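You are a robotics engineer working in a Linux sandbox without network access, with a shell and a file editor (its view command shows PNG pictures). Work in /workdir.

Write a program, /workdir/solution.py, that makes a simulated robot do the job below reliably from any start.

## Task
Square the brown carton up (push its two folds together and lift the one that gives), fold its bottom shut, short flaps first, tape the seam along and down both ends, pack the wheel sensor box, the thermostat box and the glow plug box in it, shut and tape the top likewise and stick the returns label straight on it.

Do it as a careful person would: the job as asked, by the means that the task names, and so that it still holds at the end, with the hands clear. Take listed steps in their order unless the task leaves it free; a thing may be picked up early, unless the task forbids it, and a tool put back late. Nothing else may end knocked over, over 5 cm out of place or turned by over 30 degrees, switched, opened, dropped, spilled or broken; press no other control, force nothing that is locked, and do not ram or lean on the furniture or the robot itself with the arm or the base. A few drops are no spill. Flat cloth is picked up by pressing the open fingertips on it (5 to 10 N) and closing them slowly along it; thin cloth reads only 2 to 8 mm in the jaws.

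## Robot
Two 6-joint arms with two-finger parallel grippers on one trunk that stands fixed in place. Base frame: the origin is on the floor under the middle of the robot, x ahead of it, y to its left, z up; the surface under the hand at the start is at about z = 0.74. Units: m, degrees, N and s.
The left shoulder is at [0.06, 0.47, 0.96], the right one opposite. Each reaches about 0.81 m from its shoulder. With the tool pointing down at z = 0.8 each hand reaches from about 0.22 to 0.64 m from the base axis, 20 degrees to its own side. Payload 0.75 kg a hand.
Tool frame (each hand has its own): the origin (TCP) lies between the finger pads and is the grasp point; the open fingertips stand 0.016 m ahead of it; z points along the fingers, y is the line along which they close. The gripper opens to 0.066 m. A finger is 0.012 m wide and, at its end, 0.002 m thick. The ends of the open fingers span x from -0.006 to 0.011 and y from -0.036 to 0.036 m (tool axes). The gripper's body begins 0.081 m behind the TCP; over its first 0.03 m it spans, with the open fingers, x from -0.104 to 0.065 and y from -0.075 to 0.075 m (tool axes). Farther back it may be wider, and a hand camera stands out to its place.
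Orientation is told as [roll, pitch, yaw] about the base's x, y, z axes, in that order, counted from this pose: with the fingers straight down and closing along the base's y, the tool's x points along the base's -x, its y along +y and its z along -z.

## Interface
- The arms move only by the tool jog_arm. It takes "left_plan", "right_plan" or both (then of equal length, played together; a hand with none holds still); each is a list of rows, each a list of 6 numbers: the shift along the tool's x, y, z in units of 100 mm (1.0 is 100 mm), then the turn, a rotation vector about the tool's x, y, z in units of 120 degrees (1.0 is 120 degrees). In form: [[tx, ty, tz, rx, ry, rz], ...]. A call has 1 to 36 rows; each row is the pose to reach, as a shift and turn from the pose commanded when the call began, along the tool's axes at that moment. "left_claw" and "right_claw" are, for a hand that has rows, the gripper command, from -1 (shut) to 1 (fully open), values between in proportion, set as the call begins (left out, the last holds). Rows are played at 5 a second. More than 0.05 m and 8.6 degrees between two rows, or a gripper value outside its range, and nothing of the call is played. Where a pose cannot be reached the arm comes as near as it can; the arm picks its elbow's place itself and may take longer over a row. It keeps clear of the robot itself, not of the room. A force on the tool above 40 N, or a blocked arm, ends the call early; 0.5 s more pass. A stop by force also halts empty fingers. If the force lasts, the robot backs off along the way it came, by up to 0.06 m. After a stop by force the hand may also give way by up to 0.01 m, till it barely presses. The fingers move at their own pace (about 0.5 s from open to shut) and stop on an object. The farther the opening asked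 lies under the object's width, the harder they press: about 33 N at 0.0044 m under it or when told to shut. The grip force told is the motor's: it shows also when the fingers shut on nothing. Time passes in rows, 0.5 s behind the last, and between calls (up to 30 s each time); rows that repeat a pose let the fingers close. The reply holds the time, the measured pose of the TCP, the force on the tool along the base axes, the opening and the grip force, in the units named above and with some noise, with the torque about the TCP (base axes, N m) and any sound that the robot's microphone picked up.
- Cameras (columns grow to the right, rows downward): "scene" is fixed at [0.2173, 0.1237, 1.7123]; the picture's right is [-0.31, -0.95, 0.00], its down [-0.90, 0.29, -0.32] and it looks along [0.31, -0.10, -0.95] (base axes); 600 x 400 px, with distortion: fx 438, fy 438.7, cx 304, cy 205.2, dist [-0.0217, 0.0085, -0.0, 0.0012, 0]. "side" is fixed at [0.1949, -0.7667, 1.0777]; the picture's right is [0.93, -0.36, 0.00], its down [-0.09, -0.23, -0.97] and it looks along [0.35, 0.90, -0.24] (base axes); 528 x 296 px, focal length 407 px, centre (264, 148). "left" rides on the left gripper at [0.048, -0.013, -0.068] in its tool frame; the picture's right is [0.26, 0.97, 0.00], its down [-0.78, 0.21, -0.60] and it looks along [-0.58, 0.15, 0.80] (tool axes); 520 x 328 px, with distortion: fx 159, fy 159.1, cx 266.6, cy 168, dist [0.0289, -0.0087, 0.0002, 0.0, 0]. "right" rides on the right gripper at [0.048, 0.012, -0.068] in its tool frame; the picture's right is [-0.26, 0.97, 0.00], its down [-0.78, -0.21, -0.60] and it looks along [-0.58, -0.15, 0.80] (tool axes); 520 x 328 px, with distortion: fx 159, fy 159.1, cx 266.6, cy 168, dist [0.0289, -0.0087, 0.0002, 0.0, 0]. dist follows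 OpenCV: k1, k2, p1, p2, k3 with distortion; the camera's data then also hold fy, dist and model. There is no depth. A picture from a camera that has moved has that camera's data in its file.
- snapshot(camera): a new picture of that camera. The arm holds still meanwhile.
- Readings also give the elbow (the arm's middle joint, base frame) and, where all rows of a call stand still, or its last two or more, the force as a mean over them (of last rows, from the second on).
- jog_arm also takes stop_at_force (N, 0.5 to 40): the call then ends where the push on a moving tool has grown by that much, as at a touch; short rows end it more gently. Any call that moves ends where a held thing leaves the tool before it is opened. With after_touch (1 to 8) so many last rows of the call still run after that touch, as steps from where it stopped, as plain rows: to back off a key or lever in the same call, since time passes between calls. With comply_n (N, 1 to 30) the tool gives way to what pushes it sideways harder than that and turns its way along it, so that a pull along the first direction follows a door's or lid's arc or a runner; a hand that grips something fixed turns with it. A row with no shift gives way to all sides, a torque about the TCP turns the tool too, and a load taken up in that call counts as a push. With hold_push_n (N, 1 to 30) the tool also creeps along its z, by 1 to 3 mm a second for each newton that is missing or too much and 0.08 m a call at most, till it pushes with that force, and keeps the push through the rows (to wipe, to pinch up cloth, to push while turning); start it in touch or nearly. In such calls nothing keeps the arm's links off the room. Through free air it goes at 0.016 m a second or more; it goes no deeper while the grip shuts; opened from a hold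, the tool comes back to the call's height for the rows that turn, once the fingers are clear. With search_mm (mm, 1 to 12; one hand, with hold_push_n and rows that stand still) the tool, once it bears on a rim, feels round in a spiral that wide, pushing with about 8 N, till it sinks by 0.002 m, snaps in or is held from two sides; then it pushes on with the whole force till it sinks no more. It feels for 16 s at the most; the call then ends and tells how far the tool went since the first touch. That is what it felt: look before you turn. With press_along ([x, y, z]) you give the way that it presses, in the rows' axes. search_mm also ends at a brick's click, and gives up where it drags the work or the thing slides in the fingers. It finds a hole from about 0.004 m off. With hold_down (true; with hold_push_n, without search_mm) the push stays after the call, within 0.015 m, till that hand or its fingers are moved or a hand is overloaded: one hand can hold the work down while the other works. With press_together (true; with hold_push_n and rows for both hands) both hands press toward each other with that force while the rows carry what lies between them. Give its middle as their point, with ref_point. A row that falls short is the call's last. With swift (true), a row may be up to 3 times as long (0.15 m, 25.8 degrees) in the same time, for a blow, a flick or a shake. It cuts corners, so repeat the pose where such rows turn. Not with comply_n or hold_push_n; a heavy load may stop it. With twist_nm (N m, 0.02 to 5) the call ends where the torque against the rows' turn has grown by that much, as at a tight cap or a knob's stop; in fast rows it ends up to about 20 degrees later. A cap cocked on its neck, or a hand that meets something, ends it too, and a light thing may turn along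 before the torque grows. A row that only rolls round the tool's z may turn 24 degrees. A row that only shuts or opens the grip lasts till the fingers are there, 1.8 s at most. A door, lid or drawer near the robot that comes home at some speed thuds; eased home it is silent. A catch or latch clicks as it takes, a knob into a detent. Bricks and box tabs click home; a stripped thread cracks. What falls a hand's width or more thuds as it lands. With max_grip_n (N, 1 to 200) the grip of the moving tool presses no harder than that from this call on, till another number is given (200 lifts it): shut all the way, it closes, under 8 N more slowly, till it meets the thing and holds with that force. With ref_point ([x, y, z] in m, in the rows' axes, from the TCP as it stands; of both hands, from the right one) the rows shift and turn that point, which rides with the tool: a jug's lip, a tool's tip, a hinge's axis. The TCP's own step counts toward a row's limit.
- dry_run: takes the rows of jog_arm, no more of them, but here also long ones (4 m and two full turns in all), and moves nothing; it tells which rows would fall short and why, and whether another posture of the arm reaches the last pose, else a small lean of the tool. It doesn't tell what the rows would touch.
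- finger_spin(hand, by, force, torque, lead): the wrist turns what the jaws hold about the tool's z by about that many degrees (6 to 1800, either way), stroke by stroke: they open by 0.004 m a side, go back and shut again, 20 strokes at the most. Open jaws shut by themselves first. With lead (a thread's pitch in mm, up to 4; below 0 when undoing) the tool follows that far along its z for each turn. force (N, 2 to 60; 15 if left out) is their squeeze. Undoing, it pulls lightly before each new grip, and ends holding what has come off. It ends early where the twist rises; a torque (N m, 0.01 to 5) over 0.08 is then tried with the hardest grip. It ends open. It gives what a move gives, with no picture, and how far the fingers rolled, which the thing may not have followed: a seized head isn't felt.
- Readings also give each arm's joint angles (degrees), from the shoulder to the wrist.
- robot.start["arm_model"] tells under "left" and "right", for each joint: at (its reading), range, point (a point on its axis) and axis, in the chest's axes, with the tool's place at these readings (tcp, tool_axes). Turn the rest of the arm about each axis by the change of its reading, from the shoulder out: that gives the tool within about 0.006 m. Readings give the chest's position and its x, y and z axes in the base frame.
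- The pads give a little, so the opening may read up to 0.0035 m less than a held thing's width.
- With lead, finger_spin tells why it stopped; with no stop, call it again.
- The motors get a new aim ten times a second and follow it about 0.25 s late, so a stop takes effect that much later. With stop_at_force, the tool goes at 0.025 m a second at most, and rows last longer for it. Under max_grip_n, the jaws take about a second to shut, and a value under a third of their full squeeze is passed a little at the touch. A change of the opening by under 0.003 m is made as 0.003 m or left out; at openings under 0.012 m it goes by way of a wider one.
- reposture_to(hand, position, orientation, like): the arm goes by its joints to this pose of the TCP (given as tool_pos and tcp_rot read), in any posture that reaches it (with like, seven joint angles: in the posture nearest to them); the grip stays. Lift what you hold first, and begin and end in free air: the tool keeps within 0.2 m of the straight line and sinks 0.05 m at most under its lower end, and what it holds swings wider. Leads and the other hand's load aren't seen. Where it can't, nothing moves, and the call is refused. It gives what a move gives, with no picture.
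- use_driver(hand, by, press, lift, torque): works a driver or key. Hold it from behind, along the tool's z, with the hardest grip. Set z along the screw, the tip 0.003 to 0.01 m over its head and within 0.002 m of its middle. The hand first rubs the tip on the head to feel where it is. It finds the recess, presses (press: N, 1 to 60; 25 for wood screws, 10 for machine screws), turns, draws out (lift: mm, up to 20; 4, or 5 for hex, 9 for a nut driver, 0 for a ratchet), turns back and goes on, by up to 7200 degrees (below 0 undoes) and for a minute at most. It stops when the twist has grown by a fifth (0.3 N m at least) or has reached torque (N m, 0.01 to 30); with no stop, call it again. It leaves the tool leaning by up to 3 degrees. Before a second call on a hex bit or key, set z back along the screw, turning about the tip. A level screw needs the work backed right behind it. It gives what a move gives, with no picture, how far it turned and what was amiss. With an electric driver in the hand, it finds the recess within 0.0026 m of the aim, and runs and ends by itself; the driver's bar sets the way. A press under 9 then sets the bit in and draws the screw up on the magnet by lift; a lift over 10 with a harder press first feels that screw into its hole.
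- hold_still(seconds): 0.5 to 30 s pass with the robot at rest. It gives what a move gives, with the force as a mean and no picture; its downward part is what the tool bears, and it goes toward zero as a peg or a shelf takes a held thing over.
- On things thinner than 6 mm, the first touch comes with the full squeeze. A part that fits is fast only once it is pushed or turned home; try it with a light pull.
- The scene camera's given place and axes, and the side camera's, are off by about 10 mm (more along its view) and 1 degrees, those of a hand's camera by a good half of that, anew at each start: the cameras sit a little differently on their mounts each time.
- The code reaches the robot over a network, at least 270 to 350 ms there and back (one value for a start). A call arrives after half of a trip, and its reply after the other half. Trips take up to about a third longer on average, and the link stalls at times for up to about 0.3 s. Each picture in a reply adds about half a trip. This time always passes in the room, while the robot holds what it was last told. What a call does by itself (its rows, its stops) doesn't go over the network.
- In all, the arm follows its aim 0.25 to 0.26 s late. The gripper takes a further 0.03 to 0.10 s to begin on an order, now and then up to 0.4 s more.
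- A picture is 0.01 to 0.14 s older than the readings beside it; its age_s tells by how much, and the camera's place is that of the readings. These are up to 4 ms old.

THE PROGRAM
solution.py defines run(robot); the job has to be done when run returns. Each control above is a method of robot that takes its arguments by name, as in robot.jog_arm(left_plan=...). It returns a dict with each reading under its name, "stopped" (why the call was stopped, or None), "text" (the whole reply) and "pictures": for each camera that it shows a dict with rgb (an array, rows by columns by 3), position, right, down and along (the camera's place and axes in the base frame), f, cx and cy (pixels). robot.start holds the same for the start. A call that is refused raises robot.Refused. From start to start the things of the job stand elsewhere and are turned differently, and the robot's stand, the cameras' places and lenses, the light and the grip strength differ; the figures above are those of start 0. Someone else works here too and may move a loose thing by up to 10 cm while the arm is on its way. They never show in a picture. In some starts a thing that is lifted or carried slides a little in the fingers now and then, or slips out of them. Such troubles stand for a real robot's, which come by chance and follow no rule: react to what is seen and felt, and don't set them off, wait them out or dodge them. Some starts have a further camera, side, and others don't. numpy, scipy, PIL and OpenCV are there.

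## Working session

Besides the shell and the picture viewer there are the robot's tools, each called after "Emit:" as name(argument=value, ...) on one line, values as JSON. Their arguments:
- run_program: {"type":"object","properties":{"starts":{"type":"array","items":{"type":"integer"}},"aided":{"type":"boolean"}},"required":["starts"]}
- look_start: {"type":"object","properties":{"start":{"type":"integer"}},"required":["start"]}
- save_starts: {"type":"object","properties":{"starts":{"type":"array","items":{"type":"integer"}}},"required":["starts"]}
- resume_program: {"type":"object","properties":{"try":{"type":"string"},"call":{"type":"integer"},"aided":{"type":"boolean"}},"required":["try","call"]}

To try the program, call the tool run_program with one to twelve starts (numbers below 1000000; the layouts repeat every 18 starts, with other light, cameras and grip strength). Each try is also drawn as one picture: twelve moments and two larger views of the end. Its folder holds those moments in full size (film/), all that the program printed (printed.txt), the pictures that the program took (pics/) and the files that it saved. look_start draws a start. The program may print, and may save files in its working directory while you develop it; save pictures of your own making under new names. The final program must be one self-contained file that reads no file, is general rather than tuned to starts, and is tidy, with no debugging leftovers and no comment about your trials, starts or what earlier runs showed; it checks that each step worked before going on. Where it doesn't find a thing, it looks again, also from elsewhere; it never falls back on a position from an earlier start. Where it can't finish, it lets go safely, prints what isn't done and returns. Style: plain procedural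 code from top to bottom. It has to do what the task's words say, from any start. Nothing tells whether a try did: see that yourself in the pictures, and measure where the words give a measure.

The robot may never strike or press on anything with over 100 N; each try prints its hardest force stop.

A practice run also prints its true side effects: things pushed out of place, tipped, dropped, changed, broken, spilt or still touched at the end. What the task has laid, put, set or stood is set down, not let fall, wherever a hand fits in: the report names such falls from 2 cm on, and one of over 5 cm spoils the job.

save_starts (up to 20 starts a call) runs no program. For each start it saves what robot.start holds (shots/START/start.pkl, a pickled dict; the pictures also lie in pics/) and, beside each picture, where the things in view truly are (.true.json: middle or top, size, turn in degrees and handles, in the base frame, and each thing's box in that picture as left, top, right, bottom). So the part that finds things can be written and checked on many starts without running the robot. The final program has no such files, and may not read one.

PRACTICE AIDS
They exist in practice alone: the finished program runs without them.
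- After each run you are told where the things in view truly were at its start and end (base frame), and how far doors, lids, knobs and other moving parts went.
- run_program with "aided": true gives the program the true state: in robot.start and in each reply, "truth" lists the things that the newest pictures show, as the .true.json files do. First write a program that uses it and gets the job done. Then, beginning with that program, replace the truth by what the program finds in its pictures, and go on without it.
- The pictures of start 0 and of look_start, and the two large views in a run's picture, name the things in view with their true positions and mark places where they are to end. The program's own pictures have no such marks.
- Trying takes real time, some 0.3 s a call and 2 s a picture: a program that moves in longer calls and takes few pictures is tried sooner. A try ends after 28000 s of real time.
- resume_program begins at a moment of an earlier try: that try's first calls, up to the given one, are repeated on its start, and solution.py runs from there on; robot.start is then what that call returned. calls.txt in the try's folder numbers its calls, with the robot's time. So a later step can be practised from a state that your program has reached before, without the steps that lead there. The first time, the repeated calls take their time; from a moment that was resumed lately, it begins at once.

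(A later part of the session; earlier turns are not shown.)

```bash
cd /workdir; wc -l src/*.py; cat dev/r.py; cat dev/lg.sh
```

```text
   83 src/0_geometry.py
   93 src/1_things.py
  378 src/2_arm.py
  222 src/3_sight.py
  149 src/4_find.py
  235 src/5_carton.py
  186 src/6_seal.py
  172 src/7_pack.py
   75 src/8_job.py
 1593 total
"""run harness: logs to log.txt, saves snapshots and checkpoints, compares estimates with the truth"""
exec(open('/workdir/dev/h.py').read())
import builtins
D.trace=();D.cams=('left','right');D.names=['carton'];D.log=None;D.save=True;D.step=0;D.tag=0
def print(*a,**k):
    if D.mock: return builtins.print(*a,**k)
    if D.log is None: D.log=open('log.txt','w')
    builtins.print(f'[{D.n}]',*a,file=D.log,flush=True)
    if str(a[0]).startswith(('Trouble','Not done','The ')): builtins.print(f'[{D.n}]',*[str(x)[:130] for x in a])
def note(r):
    for t in r.get('truth') or []: D.truth[t['name']]=t
    if 'truth' in r: D.seen=[t['name'] for t in r['truth']]
def stack(tb=None): return '>'.join(f'{f.name}:{f.lineno}' for f in (traceback.extract_tb(tb) if tb else traceback.extract_stack()) if '/src/' in f.filename and f.name not in('call','follow','move','attempt','work_through','run','snapshot','begin_way'))
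class Proxy:
    def __getattr__(s,name):
        if name in('start','Refused'): return getattr(D.robot,name)
        def f(**k):
            r=getattr(D.robot,name)(**k);D.n+=1
            if D.mock: return r
            if name=='snapshot':
                note(r);D.last=r.get('truth') or []
                if D.save:
                    c=k['camera'];p=r['pictures'][c];cv2.imwrite(f's{D.n:03d}_{c}.png',p['rgb'][:,:,::-1]);link.now.update(r)
                    pickle.dump(dict(dump(),pic={k:v for k,v in p.items() if k!='rgb'},truth=r.get('truth')),open(f's{D.n:03d}_{c}.pkl','wb'))
            else:
                extra=[l[:330] for l in r['text'].split('\n') if not l.startswith(('time_s','left_','right_','chest','left joints','right joints','stops so far'))]
                print('  .',stack(),*[f"{h[0]}F={fmt(r[h+'_contact_force'],1)} o={r[h+'_opening']*1000:.1f}" for h in SIDE if h+'_plan' in k],*extra)
                if any(t in stack() for t in D.trace):
                    T=[];link.now.update(r)
                    for c in D.cams: s.snapshot(camera=c);T+=D.last
                    print('     true',*[error_of(n,T).split('|')[-1] for n in D.names],*[f'{h[0]}tip={fmt(actual(h)[0]+actual(h)[1][:,2]*.016)}' for h in SIDE])
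            return r
        return f
def error_of(name,truth):
    s=things[name].state
    if name=='carton':
        t=true_state(truth,s);return fs(s)+' | true '+fs(t)
    T={t['name']:t for t in truth};p,R=place(name)
    t=T.get({'label':'returns label','gun':'red tape gun'}.get(name,name))
    if name=='gun': p=p+R@GUNC
    return f"{fmt(p)} {heading(R[:,0]):.0f}"+(f" | true-est {fmt(V(*t['centre'])-p)} yaw {wrap(t['yaw']-heading(R[:,0]),90):.0f} tilt {t['tilt']}" if t else '')
GUNC=V(.1402,.05,0)
_snapshot,_locate,_attempt,_lih,_scan,_best=snapshot,locate,attempt,look_in_hand,scan_flaps,best_posture
def snapshot(camera,*a):
    v=_snapshot(camera,*a);v.truth=getattr(D,'last',[]);return v
def locate(views,name,guesses,reach):
    t=time.process_time();ok=_locate(views,name,guesses,reach)
    print('look',name,''.join(v.camera[0] for v in views),f'{agreement(views,name):.2f}' if ok else 'FAIL',error_of(name,sum((v.truth for v in views),[])),f'{time.process_time()-t:.0f}s');return ok
def scan_flaps(views,flaps):
    _scan(views,flaps);print('scan',error_of('carton',sum((v.truth for v in views),[])))
def look_in_hand(name,views):
    s=things[name].state.copy();_lih(name,views);d=things[name].state-s;print('in hand',name,fmt(d[:3]),fmt(d[3:6],1),error_of(name,D.last))
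def best_posture(hand,poses,*a,**k):
    r=_best(hand,poses,*a,**k)
    if r[1]<-.004 and sys._getframe(1).f_code.co_name=='begin_way': print('NO POSTURE',hand,r[1]);why(hand,poses)
    return r
def cp(name):
    if not D.mock: pickle.dump(dump(),open(f'cp_{name}.pkl','wb'));print(f'== cp {name} t={link.now["time_s"]:.0f}')
def attempt(title,action):
    titles=[t for t,_ in STEPS]
    if title in titles and D.step!=titles.index(title): D.step=titles.index(title);cp(D.step)
    def traced():
        try: action()
        except Trouble as e: print('raised at',stack(e.__traceback__));raise
    return _attempt(title,traced)
def begin(robot,run=None,name=None):
    D.robot=robot;link.robot=Proxy()
    if run: restore(pickle.load(open(glob.glob(f'/workdir/runs/{run}*/cp_{name}.pkl')[0],'rb')))
    else:
        link.now.update(robot.start);note(robot.start)
        for h in SIDE: settle(h)
def go(robot,run=None,first=0,last=None,tries=4):
    global TRIES
    TRIES=tries;begin(robot,run,first);D.step=first
    work_through(STEPS[first:last])
    if last: cp(last)
#!/bin/bash
# lg.sh RUN [pattern]: compact log (looks, troubles, sounds, stops)
for f in /workdir/runs/$1*/log.txt; do echo "# $f" | sed 's/.workdir.runs.//'; grep -E "${2:-^\[[0-9]+\] [a-zA-Z=]|^\[[0-9]+\]    [0-9]|heard|stopped}" $f | grep -v "Not done" | sed 's/ 0\/0\/0\/0//g; s/ [?0]\/[?0]\/[?0]\/[?0]//g; s/  */ /g; s/ | true (?,?,?) ? ? ? ?/ |/; s/ [0-9]s$//; s/look //; s/ box//' | cut -c1-150; done
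```

```bash
cd /workdir; cat src/0_geometry.py src/1_things.py
```

```text
"""Square up, tape, pack, shut and label a returns carton with two arms."""
from collections import namedtuple
from functools import cache, partial
from itertools import groupby, product
from types import SimpleNamespace

import cv2
import numpy as np
from scipy.ndimage import maximum_filter
from scipy.spatial.transform import Rotation

# ---------------------------------------------------------------- geometry
# Lengths are in m and angles in degrees. A pose is a pair (position, rotation matrix).

X, Y, Z = np.eye(3)
SIDE = {"left": 1, "right": -1}
DOWN = np.diag([-1.0, 1.0, -1.0])
BENCH = 0.74
norm = np.linalg.norm


class Trouble(Exception):
    """A step did not go as planned."""


def vec(*parts):
    return np.array(parts, float)


def unit(v):
    return v / norm(v, axis=-1, keepdims=True)


def sin(deg):
    return np.sin(np.radians(deg))


def cos(deg):
    return np.cos(np.radians(deg))


def heading(v):
    return np.degrees(np.arctan2(v[1], v[0]))


def wrap(deg, period=360):
    return (deg + period / 2) % period - period / 2


def spin(axis, deg=1.0):
    return Rotation.from_rotvec(np.multiply.outer(deg, axis), degrees=True).as_matrix()


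def turn_between(a, b):
    """The rotation vector, in the axes of a, that turns a into b."""
    return Rotation.from_matrix(a.T @ b).as_rotvec(degrees=True)


def blend(a, b, share):
    return a[0] + (b[0] - a[0]) * share, a[1] @ spin(turn_between(a[1], b[1]), share)


def compose(a, b):
    """Pose b, given in the axes of pose a, in the axes that a is given in."""
    return a[0] + a[1] @ b[0], a[1] @ b[1]


def inverse(a):
    return -a[0] @ a[1], a[1].T


def shifted(pose, shift):
    return pose[0] + shift, pose[1]


def pointing(azimuth, dip, roll=0):
    """Tool axes with the fingers along an azimuth, dipped below level, and the camera under them."""
    return spin(Z, azimuth) @ spin(Y, dip - 90) @ DOWN @ spin(Z, roll)


def tip_at(point, axes, x=0.0, y=0.0):
    """The tool pose that puts the spot (x, y) of the fingertips' plane on a point."""
    return point - axes @ vec(x, y, 0.016), axes
# ---------------------------------------------------------------- the things
# A thing is a list of blocks in its own axes. Its state holds its place, its roll, pitch and yaw,
# and the angles of its creases. The state of a held thing counts from the tool.

LONG, WIDE, TALL, FLAP, BOARD = 0.24, 0.17, 0.101, 0.086, 0.0037
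END, FLANK = (LONG + BOARD) / 2, (WIDE + BOARD) / 2
LONG_HINGE, SHORT_HINGE = TALL / 2, TALL / 2 - 0.004
LID = LONG_HINGE + BOARD / 2
ROLLER = 0.012
BOXES = {"wheel sensor box": ("teal", vec(0.095, 0.052, 0.036)),
         "glow plug box": ("purple", vec(0.11, 0.046, 0.028)),
         "thermostat box": ("orange", vec(0.075, 0.055, 0.04))}
# Where a state holds what. Each end of the carton lists its two short flaps, then its two long ones.
PITCH, YAW, SHEAR = 4, 5, 6
FLAPS = {-1: [7, 8, 9, 10], 1: [11, 12, 13, 14]}

Block = namedtuple("Block", "middle half colour axes sides", defaults=(None, np.eye(3), 4))


def carton_blocks(state):
    """Eight flaps and four walls. The seam runs along y and the top faces z."""
    slant = vec(-sin(state[SHEAR]), -cos(state[SHEAR]), 0)
    sides = [(-s * slant, WIDE, s * Y * LONG / 2, SHORT_HINGE) for s in (1, -1)]
    sides += [(s * Y, LONG, s * slant * WIDE / 2, LONG_HINGE) for s in (-1, 1)]
    walls, flaps = [], []
    for along, width, inside, hinge in sides:
        axes = np.c_[along, -Z, np.cross(Z, along)]
        walls.append(Block(inside + axes[:, 2] * BOARD / 2, vec(width / 2, hinge, BOARD / 2), "brown", axes))
    for end in FLAPS:
        for wall, angle in zip(walls, state[FLAPS[end]]):
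            axes = wall.axes @ spin(X, end * angle)
            middle = wall.middle + end * (Z * wall.half[1] - axes[:, 1] * FLAP / 2)
            flaps.append(Block(middle, vec(wall.half[0] - 0.0025, FLAP / 2, BOARD / 2), "brown", axes))
    return flaps + walls


def gun_blocks(_):
    """Hub, roll, handle and roller. The roller is at the origin and the handle runs along x."""
    return [Block(vec(0.1025, 0.06, 0), vec(0.036, 0.036, 0.025), "red", sides=24),
            Block(vec(0.1025, 0.06, 0), vec(0.0543, 0.0543, 0.0238), "orange", sides=24),
            Block(vec(0.2265, 0.033, 0), vec(0.065, 0.0096, 0.0155), "red"),
            Block(vec(0.003, 0.006, 0), vec(0.017, 0.02, 0.029))]


def label_blocks(_):
    return [Block(vec(0, 0, 0), vec(0.057, 0.038, 0.0002), "white")]


def feeder_blocks(_):
    return [Block(vec(0, 0, 0), vec(0.058, 0.059, 0.036), "slate")]


def leaflet_blocks(_):
    """The leaning board, from the middle of its lower edge."""
    axes = spin(Y, -60)
    return [Block(axes[:, 0] * 0.1515 + Z * 0.004, vec(0.1515, 0.2105, 0.001), "white", axes)]


def box_blocks(name):
    colour, size = BOXES[name]
    return lambda _: [Block(vec(0, 0, 0), size / 2, colour)]


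SHAPES = {"carton": carton_blocks, "gun": gun_blocks, "label": label_blocks, "feeder": feeder_blocks,
          "leaflet": leaflet_blocks, **{name: box_blocks(name) for name in BOXES}}


def thing(shape, *state):
    return SimpleNamespace(shape=shape, state=vec(*state), holder=None)


def pose_of(state):
    return state[:3].copy(), Rotation.from_euler("xyz", state[3:6], degrees=True).as_matrix()


def set_pose(state, pose):
    state[:6] = *pose[0], *Rotation.from_matrix(pose[1]).as_euler("xyz", degrees=True)


def resting_height(name, state):
    """How high a thing's origin is when, turned as in a state, it has its lowest corner on the bench."""
    up = pose_of(state)[1][2]
    return BENCH - min(block.middle @ up - abs(up @ block.axes) @ block.half for block in SHAPES[name](state))


def on_bench(name, state):
    state = vec(*state)
    state[2] = resting_height(name, state)
    return state


things = {}
job = SimpleNamespace(gun_home=None, packed=[])
```

```bash
cd /workdir; cat src/2_arm.py
```

```text
# ---------------------------------------------------------------- the arms

LINKS = np.array([[0, 0, 0], [0.05955, 0, 0.3], [0, 0, 0.3], [0, 0, 0], [0, 0, 0], [0, 0, 0.1997]])
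ROWS = 36
LOW = vec(-175, -104, 2, -175, -105, -175)
HIGH = vec(175, 70, 160, 175, 126, 175)
# Balls (x, y, z, radius) in tool axes that cover the hand's body and one shut finger.
BODY = np.array([[-0.08, 0, -0.112, 0.033], [-0.045, 0, -0.12, 0.028], [0.048, 0, -0.08, 0.026],
                 [0, 0.033, -0.108, 0.03], [0, -0.033, -0.108, 0.03], [0, 0, -0.148, 0.042],
                 [0, 0, -0.197, 0.036]])
FINGER = np.array([[0, 0.002, 0.01, 0.005], [0.003, 0.005, -0.01, 0.009],
                   [0.008, 0.01, -0.035, 0.015], [0.008, 0.019, -0.066, 0.025]])

arm = {hand: SimpleNamespace(
    q=None,                  # the joint readings that the last move was meant to give
    aim=None,                # the commanded pose
    lag=np.zeros(6),         # on which side of its friction each joint rests, -1 to 1
    fix=np.zeros(12),        # offsets of the joints, and shift (mm) and turn of the camera
    weight=0.0,              # of what is held, N
    held=np.zeros((0, 4)),   # balls that cover what is held, the first at its middle
) for hand in SIDE}
link = SimpleNamespace(robot=None, now={}, heard="")
FIXTURES = {"bench": Block(vec(0.7, 0, BENCH - 0.1), vec(0.53, 1, 0.1)),
            "trunk": Block(vec(0, 0, 0.5), vec(0.178, 0.7, 0.338)),
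            "rack": Block(vec(0, 0.9, 1), vec(0.5, 0.3, 1))}


def call(control, **arguments):
    reply = getattr(link.robot, control)(**arguments)
    link.now.update(reply)
    link.heard += "".join(line for line in reply["text"].splitlines() if line.startswith("heard"))
    return reply


def shoulder(hand):
    return vec(0.06, 0.47 * SIDE[hand], 0.96)


def chain(hand, q):
    """The joints' points and the TCP, the joints' axes, and the tool's axes, for one or many postures."""
    roll = -SIDE[hand] * Z
    points, axes, frame = [shoulder(hand) + 0 * q[..., :3]], [], np.eye(3)
    for i, axis in enumerate((roll, Y, Y, roll, Y, roll)):
        frame = frame @ spin(axis, q[..., i])
        axes.append(frame @ axis)
        points.append(points[-1] + frame @ LINKS[i])
    return points, axes, frame


def tool(hand, q):
    points, _, frame = chain(hand, q)
    return points[-1], frame


def postures(hand, pose):
    """The two postures that give a tool pose, or none."""
    wrist = pose[0] - pose[1] @ LINKS[5] - shoulder(hand)
    span, upper, fore = norm(wrist), norm(LINKS[1]), norm(LINKS[2])
    if span >= upper + fore:
        return []
    crook = np.degrees(np.arctan2(LINKS[1, 0], LINKS[1, 2]))
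    elbow = np.degrees(np.arccos((span**2 - upper**2 - fore**2) / (2 * upper * fore))) + crook
    lean = np.degrees(np.arccos(wrist[2] / span)
                      - np.arccos((span**2 + upper**2 - fore**2) / (2 * upper * span))) - crook
    m = (spin(Z, heading(wrist)) @ spin(Y, lean + elbow)).T @ pose[1]
    a, b, c = heading(m[:, 2]), np.degrees(np.arccos(min(m[2, 2], 1))), heading(m[2] * [-1, 1, 0])
    s = -SIDE[hand]
    return [vec(s * heading(wrist), lean, elbow, s * wrap(a + k), b * cos(k), s * wrap(c + k)) for k in (0, 180)]


def posture_near(hand, pose, q):
    found = [q + wrap(other - q) for other in postures(hand, pose)]
    if not found:
        raise Trouble(f"a pose is out of the {hand} hand's reach")
    return min(found, key=lambda other: abs(other - q).sum())


def read_pose(hand):
    angles = link.now[hand + "_tcp_rot"]
    return vec(*link.now[hand + "_tool_pos"]), Rotation.from_euler("xyz", angles, degrees=True).as_matrix() @ DOWN


def read_joints(hand):
    """The joint readings, refined by the finer reading of the tool's pose."""
    coarse = np.delete(link.now[hand + "_joint angles"], 2)
    return posture_near(hand, read_pose(hand), coarse) if postures(hand, read_pose(hand)) else coarse


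def opening(hand):
    return link.now[hand + "_opening"]


def actual(hand):
    """Where the tool is."""
    return tool(hand, read_joints(hand) + arm[hand].fix[:6])


def meant_joints(hand):
    return arm[hand].q + arm[hand].fix[:6]


def meant(hand, shift=0):
    """Where the tool was last sent, or a pose shifted from there."""
    position, axes = tool(hand, meant_joints(hand))
    return position + shift, axes


def aim_for(hand, q, lag):
    """The pose to command so that the soft joints, with their sag and friction, come to read q."""
    points, axes, frame = chain(hand, q)
    weights = [(1, 7.8, (points[1] + points[2]) / 2), (2, 7.8, (points[2] + points[3]) / 2),
               (4, 9.8, points[4] + frame[:, 2] * 0.08)]
    weights += [(5, arm[hand].weight, points[6] + frame @ ball[:3]) for ball in arm[hand].held[:1]]
    torque = vec(*[sum(weight * np.cross(axes[j], middle - points[j])[2]
                       for last, weight, middle in weights if j <= last) for j in range(6)])
    sag = torque * vec(0, 0.18, 0.08, 0.5, 0.35, 0.5)
    friction = vec(0.19, 0.54, 0.14, 0.2, 0.25, 0.2) + abs(torque) * vec(0, 0.075, 0.075, 0.1, 0.15, 0)
    return tool(hand, q + sag + lag * friction)


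def settle(hand):
    """Take the readings of a hand that hangs free as the start of its next move."""
    arm[hand].q = read_joints(hand)
    arm[hand].aim = aim_for(hand, arm[hand].q, arm[hand].lag)


def follow(paths, **options):
    """Play lists of postures, one for each hand, as rows."""
    rows = {hand: [(arm[hand].q, arm[hand].lag, arm[hand].aim)] for hand in paths}
    for step in zip(*paths.values()):
        ends, parts = {}, 1
        for hand, q in zip(paths, step):
            q = q - arm[hand].fix[:6]
            before, lag, aim = rows[hand][-1]
            lag = np.clip(lag + (q - before) / 0.08, -1, 1)
            end = aim_for(hand, q, lag)
            ends[hand] = q, lag, aim, end
            parts = max(parts, 1 + int(max(norm(end[0] - aim[0]) / 0.049, norm(turn_between(aim[1], end[1])) / 8.5)))
        for hand, (q, lag, aim, end) in ends.items():
            rows[hand] += [(q, lag, blend(aim, end, (k + 1) / parts)) for k in range(parts)]
    for first in range(1, max(map(len, rows.values())), ROWS):
        for hand in paths:
            origin, frame = arm[hand].aim
            batch = rows[hand][first:first + ROWS]
            options[hand + "_plan"] = [np.r_[(position - origin) @ frame * 10, turn_between(frame, axes) / 120].tolist()
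                                       for _, _, (position, axes) in batch]
        reply = call("jog_arm", **options)
        if reply["stopped"] or "out of reach" in reply["text"]:
            for hand in paths:
                settle(hand)
            raise Trouble(reply["stopped"] or "a move fell short")
        for hand in paths:
            arm[hand].q, arm[hand].lag, arm[hand].aim = rows[hand][first:first + ROWS][-1]


def swing(hand, path):
    """Follow postures with one arm. Rows cannot take the wrist through straight, so there it goes by its joints."""
    path = [q for q in path[:-1] if abs(q - arm[hand].fix[:6])[4] > 4] + [path[-1]]
    for side, part in groupby(path, key=lambda q: q[4] > arm[hand].fix[4]):
        part = list(part)
        if side != (arm[hand].q[4] > 0):
            q = part[0] - arm[hand].fix[:6]
            position, axes = aim_for(hand, q, arm[hand].lag)
            call("reposture_to", hand=hand, position=position.tolist(), like=np.insert(q, 2, 0).tolist(),
                 orientation=Rotation.from_matrix(axes @ DOWN).as_euler("xyz", degrees=True).tolist())
            arm[hand].q, arm[hand].aim = q, (position, axes)
        follow({hand: part})


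def claw(width):
    return float(np.clip(width / 0.033 - 1, -1, 1))


def move(ways, step=0.02, turn=6, pause=0, free=False, jaws=None, **options):
    """Take one hand or both along straight lines through a pose or a list of poses.

    With free, the hands are known to end in free air. jaws is the opening to set.
    """
    paths = {hand: [meant_joints(hand)] for hand in ways}
    for stage in zip(*[way if isinstance(way, list) else [way] for way in ways.values()]):
        legs = {hand: (tool(hand, paths[hand][-1]), pose) for hand, pose in zip(ways, stage)}
        count = 1 + int(max(max(norm(b[0] - a[0]) / step, norm(turn_between(a[1], b[1])) / turn)
                            for a, b in legs.values()))
        for (hand, (a, b)), k in product(legs.items(), range(count)):
            paths[hand].append(posture_near(hand, blend(a, b, (k + 1) / count), paths[hand][-1]))
    if jaws is not None:
        options.update({hand + "_claw": claw(jaws) for hand in ways})
    follow({hand: path[1:] + path[-1:] * pause for hand, path in paths.items()}, **options)
    if free:
        for hand in ways:
            settle(hand)


def balls(hand, q, jaws=None):
    """Middles and radii of balls that cover the forearm, the hand and its load, for many postures."""
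    finger = FINGER + vec(0, (opening(hand) if jaws is None else jaws) / 2, 0, 0)
    local = np.vstack([BODY, finger, finger * [1, -1, 1, 1], arm[hand].held])
    points, _, frames = chain(hand, q)
    forearm = np.stack([points[3] + (points[2] - points[3]) * k / 6 for k in range(1, 7)], axis=1)
    middles = points[6][:, None] + np.einsum("nij,kj->nki", frames, local[:, :3])
    return np.concatenate([middles, forearm], axis=1), np.r_[local[:, 3], [0.032] * 6]


def place(name, joints=None):
    """The pose of a thing; of a held one, with its arm at these joint readings or else where it was sent."""
    pose, hand = pose_of(things[name].state), things[name].holder
    if hand is None:
        return pose
    return compose(tool(hand, (joints[hand] if joints else arm[hand].q) + arm[hand].fix[:6]), pose)


def blocks(name, joints=None):
    """The blocks of a thing or fixture in the base frame."""
    if name in FIXTURES:
        return [FIXTURES[name]]
    position, axes = place(name, joints)
    return [block._replace(middle=position + axes @ block.middle, axes=axes @ block.axes)
            for block in things[name].shape(things[name].state)]


def distance(points, block):
    beyond = abs((points - block.middle) @ block.axes) - block.half
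    return norm(np.maximum(beyond, 0), axis=-1) + np.minimum(beyond.max(axis=-1), 0)


def gaps(hand, q, jaws=None, ignore=()):
    """For many postures, the gap to each block around and to the other arm."""
    middles, radii = balls(hand, q, jaws)
    around = [*FIXTURES, *[name for name in things if not things[name].holder]]
    found = [distance(middles, block) for name in around if name not in ignore for block in blocks(name)]
    found.append(norm(middles - shoulder(hand) + Z * 0.04, axis=2) - 0.11)
    for other in SIDE:
        if other != hand and other not in ignore:
            theirs, sizes = balls(other, meant_joints(other)[None])
            found.append((norm(middles[:, :, None] - theirs, axis=3) - sizes).min(axis=2) - 0.012)
    return (np.array(found) - radii).min(axis=2).T


def postures_along(hand, poses, start):
    path = [start]
    for pose in poses:
        path.append(posture_near(hand, pose, path[-1]))
    return np.array(path[1:])


def best_posture(hand, poses, jaws=None, ignore=()):
    """The posture from which a hand best gets through some poses, and the room it has (below 0: none)."""
    dense = poses[:1] + [blend(a, b, k / 3) for a, b in zip(poses, poses[1:]) for k in (1, 2, 3)]
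    found = [(None, -np.inf)]
    if all(postures(hand, pose) for pose in dense):
        for start in sorted(postures(hand, poses[0]), key=lambda q: norm(q - arm[hand].q)):
            path = postures_along(hand, dense, start)
            read = path - arm[hand].fix[:6]
            spare = min((read - LOW).min() - 4, (HIGH - read).min() - 4, read[:, 2].min() - 22,
                        (read[:, 4] * np.sign(start[4])).min() - 5, (path[:, 4] * np.sign(start[4])).min() - 5)
            if spare > 0:
                found.append((start, min(0.012, spare / 400, gaps(hand, path, jaws, ignore).min())))
    return max(found, key=lambda pair: pair[1])


def room(hand, poses, jaws=None, touching=("carton",)):
    """How much room a hand has along some poses, apart from what it is meant to touch."""
    return best_posture(hand, poses, jaws, ("bench", *touching, *SIDE))[1]


def roomiest(hand, ways, jaws=None, touching=("carton",)):
    """The first of some ways that leaves a hand enough room, or else the best of them."""
    return max(ways, key=lambda way: min(room(hand, way, jaws, touching), 0.008))


def between_postures(a, b, step):
    """Postures from a to b. Where the wrist passes through straight, it alone moves."""
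    stops = [a, b]
    if a[4] * b[4] < 0:
        straight = a + (b - a) * a[4] / (a[4] - b[4])
        stops[1:1] = [straight + np.eye(6)[4] * np.clip(end[4], -8, 8) for end in (a, b)]
    return np.vstack([np.linspace(a, b, 2 + int(norm((b - a) * vec(1.5, 1.5, 1.2, 0.8, 1, 0.8)) / step))[1:]
                      for a, b in zip(stops, stops[1:])])


def route(hand, start, end):
    """Postures through which an arm gets from start to end clear of everything."""
    least = np.minimum(0.02, gaps(hand, np.array([start, end])).min(axis=0) - 0.002)

    def clear(a, b):
        return (gaps(hand, between_postures(a, b, 2.5)) > least).all()

    if clear(start, end):
        return [end]
    dice = np.random.default_rng(0)
    for spread in (0.5, 1, 2):
        vias = start + dice.uniform(-0.3, 1.3, (100, 1)).clip(0, 1) * (end - start)
        vias += spread * dice.normal([0, -15, -5, 0, 0, 0], [15, 15, 15, 15, 15, 15], (100, 6))
        vias = vias.clip(LOW + 8, HIGH - 8)
        vias = [via for via in vias if via[2] > 25 and max(via[4] * np.sign([start[4], end[4]])) > 12]
        pairs = product([via for via in vias if clear(start, via)], [via for via in vias if clear(via, end)])
        for a, b in sorted(pairs, key=lambda pair: norm(np.diff([start, *pair, end], axis=0), axis=1).sum())[:200]:
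            if clear(a, b):
                return [a, end] if a is b else [a, b, end]
    raise Trouble(f"the {hand} arm finds no clear way")


def withdraw(hand):
    """Take a hand that is close to something straight away from it."""
    position, axes = meant(hand)
    now = gaps(hand, meant_joints(hand)[None])[0]
    if now.min() > 0.015:
        return
    found = []
    for direction in (Z, -axes[:, 2], Z - axes[:, 2], *(spin(Z, np.arange(0, 360, 45)) @ vec(1, 0, 0.5))):
        way = [(position + unit(direction) * far, axes) for far in (0.005, 0.01, 0.02, 0.035, 0.05)]
        if postures(hand, way[-1]):
            path = postures_along(hand, way, meant_joints(hand))
            after = gaps(hand, path)
            worse = np.minimum(after - np.minimum(now, 0.005), 0).min()
            found.append((((path > LOW + 3) & (path < HIGH - 3)).all(), after[-1].min() + 5 * worse, way[-1]))
    move({hand: max(found, key=lambda option: option[:2])[2]}, step=0.012, free=True)


def travel(hand, end, step=9):
    """Bring an arm through free air to a posture."""
    if abs(meant_joints(hand) - end).max() > 10:
        withdraw(hand)
    stops = [meant_joints(hand)] + route(hand, meant_joints(hand), end)
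    swing(hand, np.vstack([between_postures(a, b, step) for a, b in zip(stops, stops[1:])]))
    settle(hand)
    if abs(meant_joints(hand) - end).max() > 45:
        raise Trouble(f"the {hand} arm took another posture")


def set_jaws(hands, width, pause=3, **options):
    move({hand: meant(hand) for hand in hands}, jaws=width, pause=pause, **options)


def grip(hands, force, least, most):
    """Shut the jaws, and check that they stop on something of the expected width."""
    set_jaws(hands, 0, pause=7, max_grip_n=force)
    for hand in hands:
        if not least <= opening(hand) <= most:
            raise Trouble(f"the {hand} hand got no proper grip")


def begin_way(hand, poses, jaws=None, touching=("carton",)):
    """Bring a hand to the first of some poses, in a posture that serves for them all."""
    end, space = best_posture(hand, poses, jaws, ("bench", *touching, *SIDE))
    if space < -0.004:
        raise Trouble(f"the {hand} hand has no room or reach for its work")
    if jaws is not None and abs(jaws - opening(hand)) > 0.003:
        withdraw(hand)
        set_jaws([hand], jaws, pause=2, max_grip_n=200)
    travel(hand, end)


def rest(hand):
    """Park a hand beside its shoulder, out of the scene camera's view of the bench."""
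    begin_way(hand, [(vec(0.24, 0.47 * SIDE[hand], 1.0), pointing(0, 85))])


def hold(hand, name, weight):
    """Note that a thing now rides with a hand."""
    state = things[name].state
    set_pose(state, compose(inverse(actual(hand)), pose_of(state)))
    things[name].holder, arm[hand].weight = hand, weight
    position, axes = pose_of(state)
    cover = []
    for block in things[name].shape(state):
        radius, longest = np.median(block.half), block.half.argmax()
        ends = np.linspace(-1, 1, 1 + 2 * int(block.half.max() / radius / 1.3)) * (block.half.max() - 0.8 * radius)
        cover += [np.r_[position + axes @ (block.middle + block.axes[:, longest] * end), radius * 1.1]
                  for end in sorted(ends * (len(ends) > 1), key=abs)]
    arm[hand].held = np.array(cover)


def unhold(name):
    """Note that a thing no longer rides with its hand."""
    hand = things[name].holder
    set_pose(things[name].state, place(name))
    things[name].holder, arm[hand].weight, arm[hand].held = None, 0.0, np.zeros((0, 4))
```

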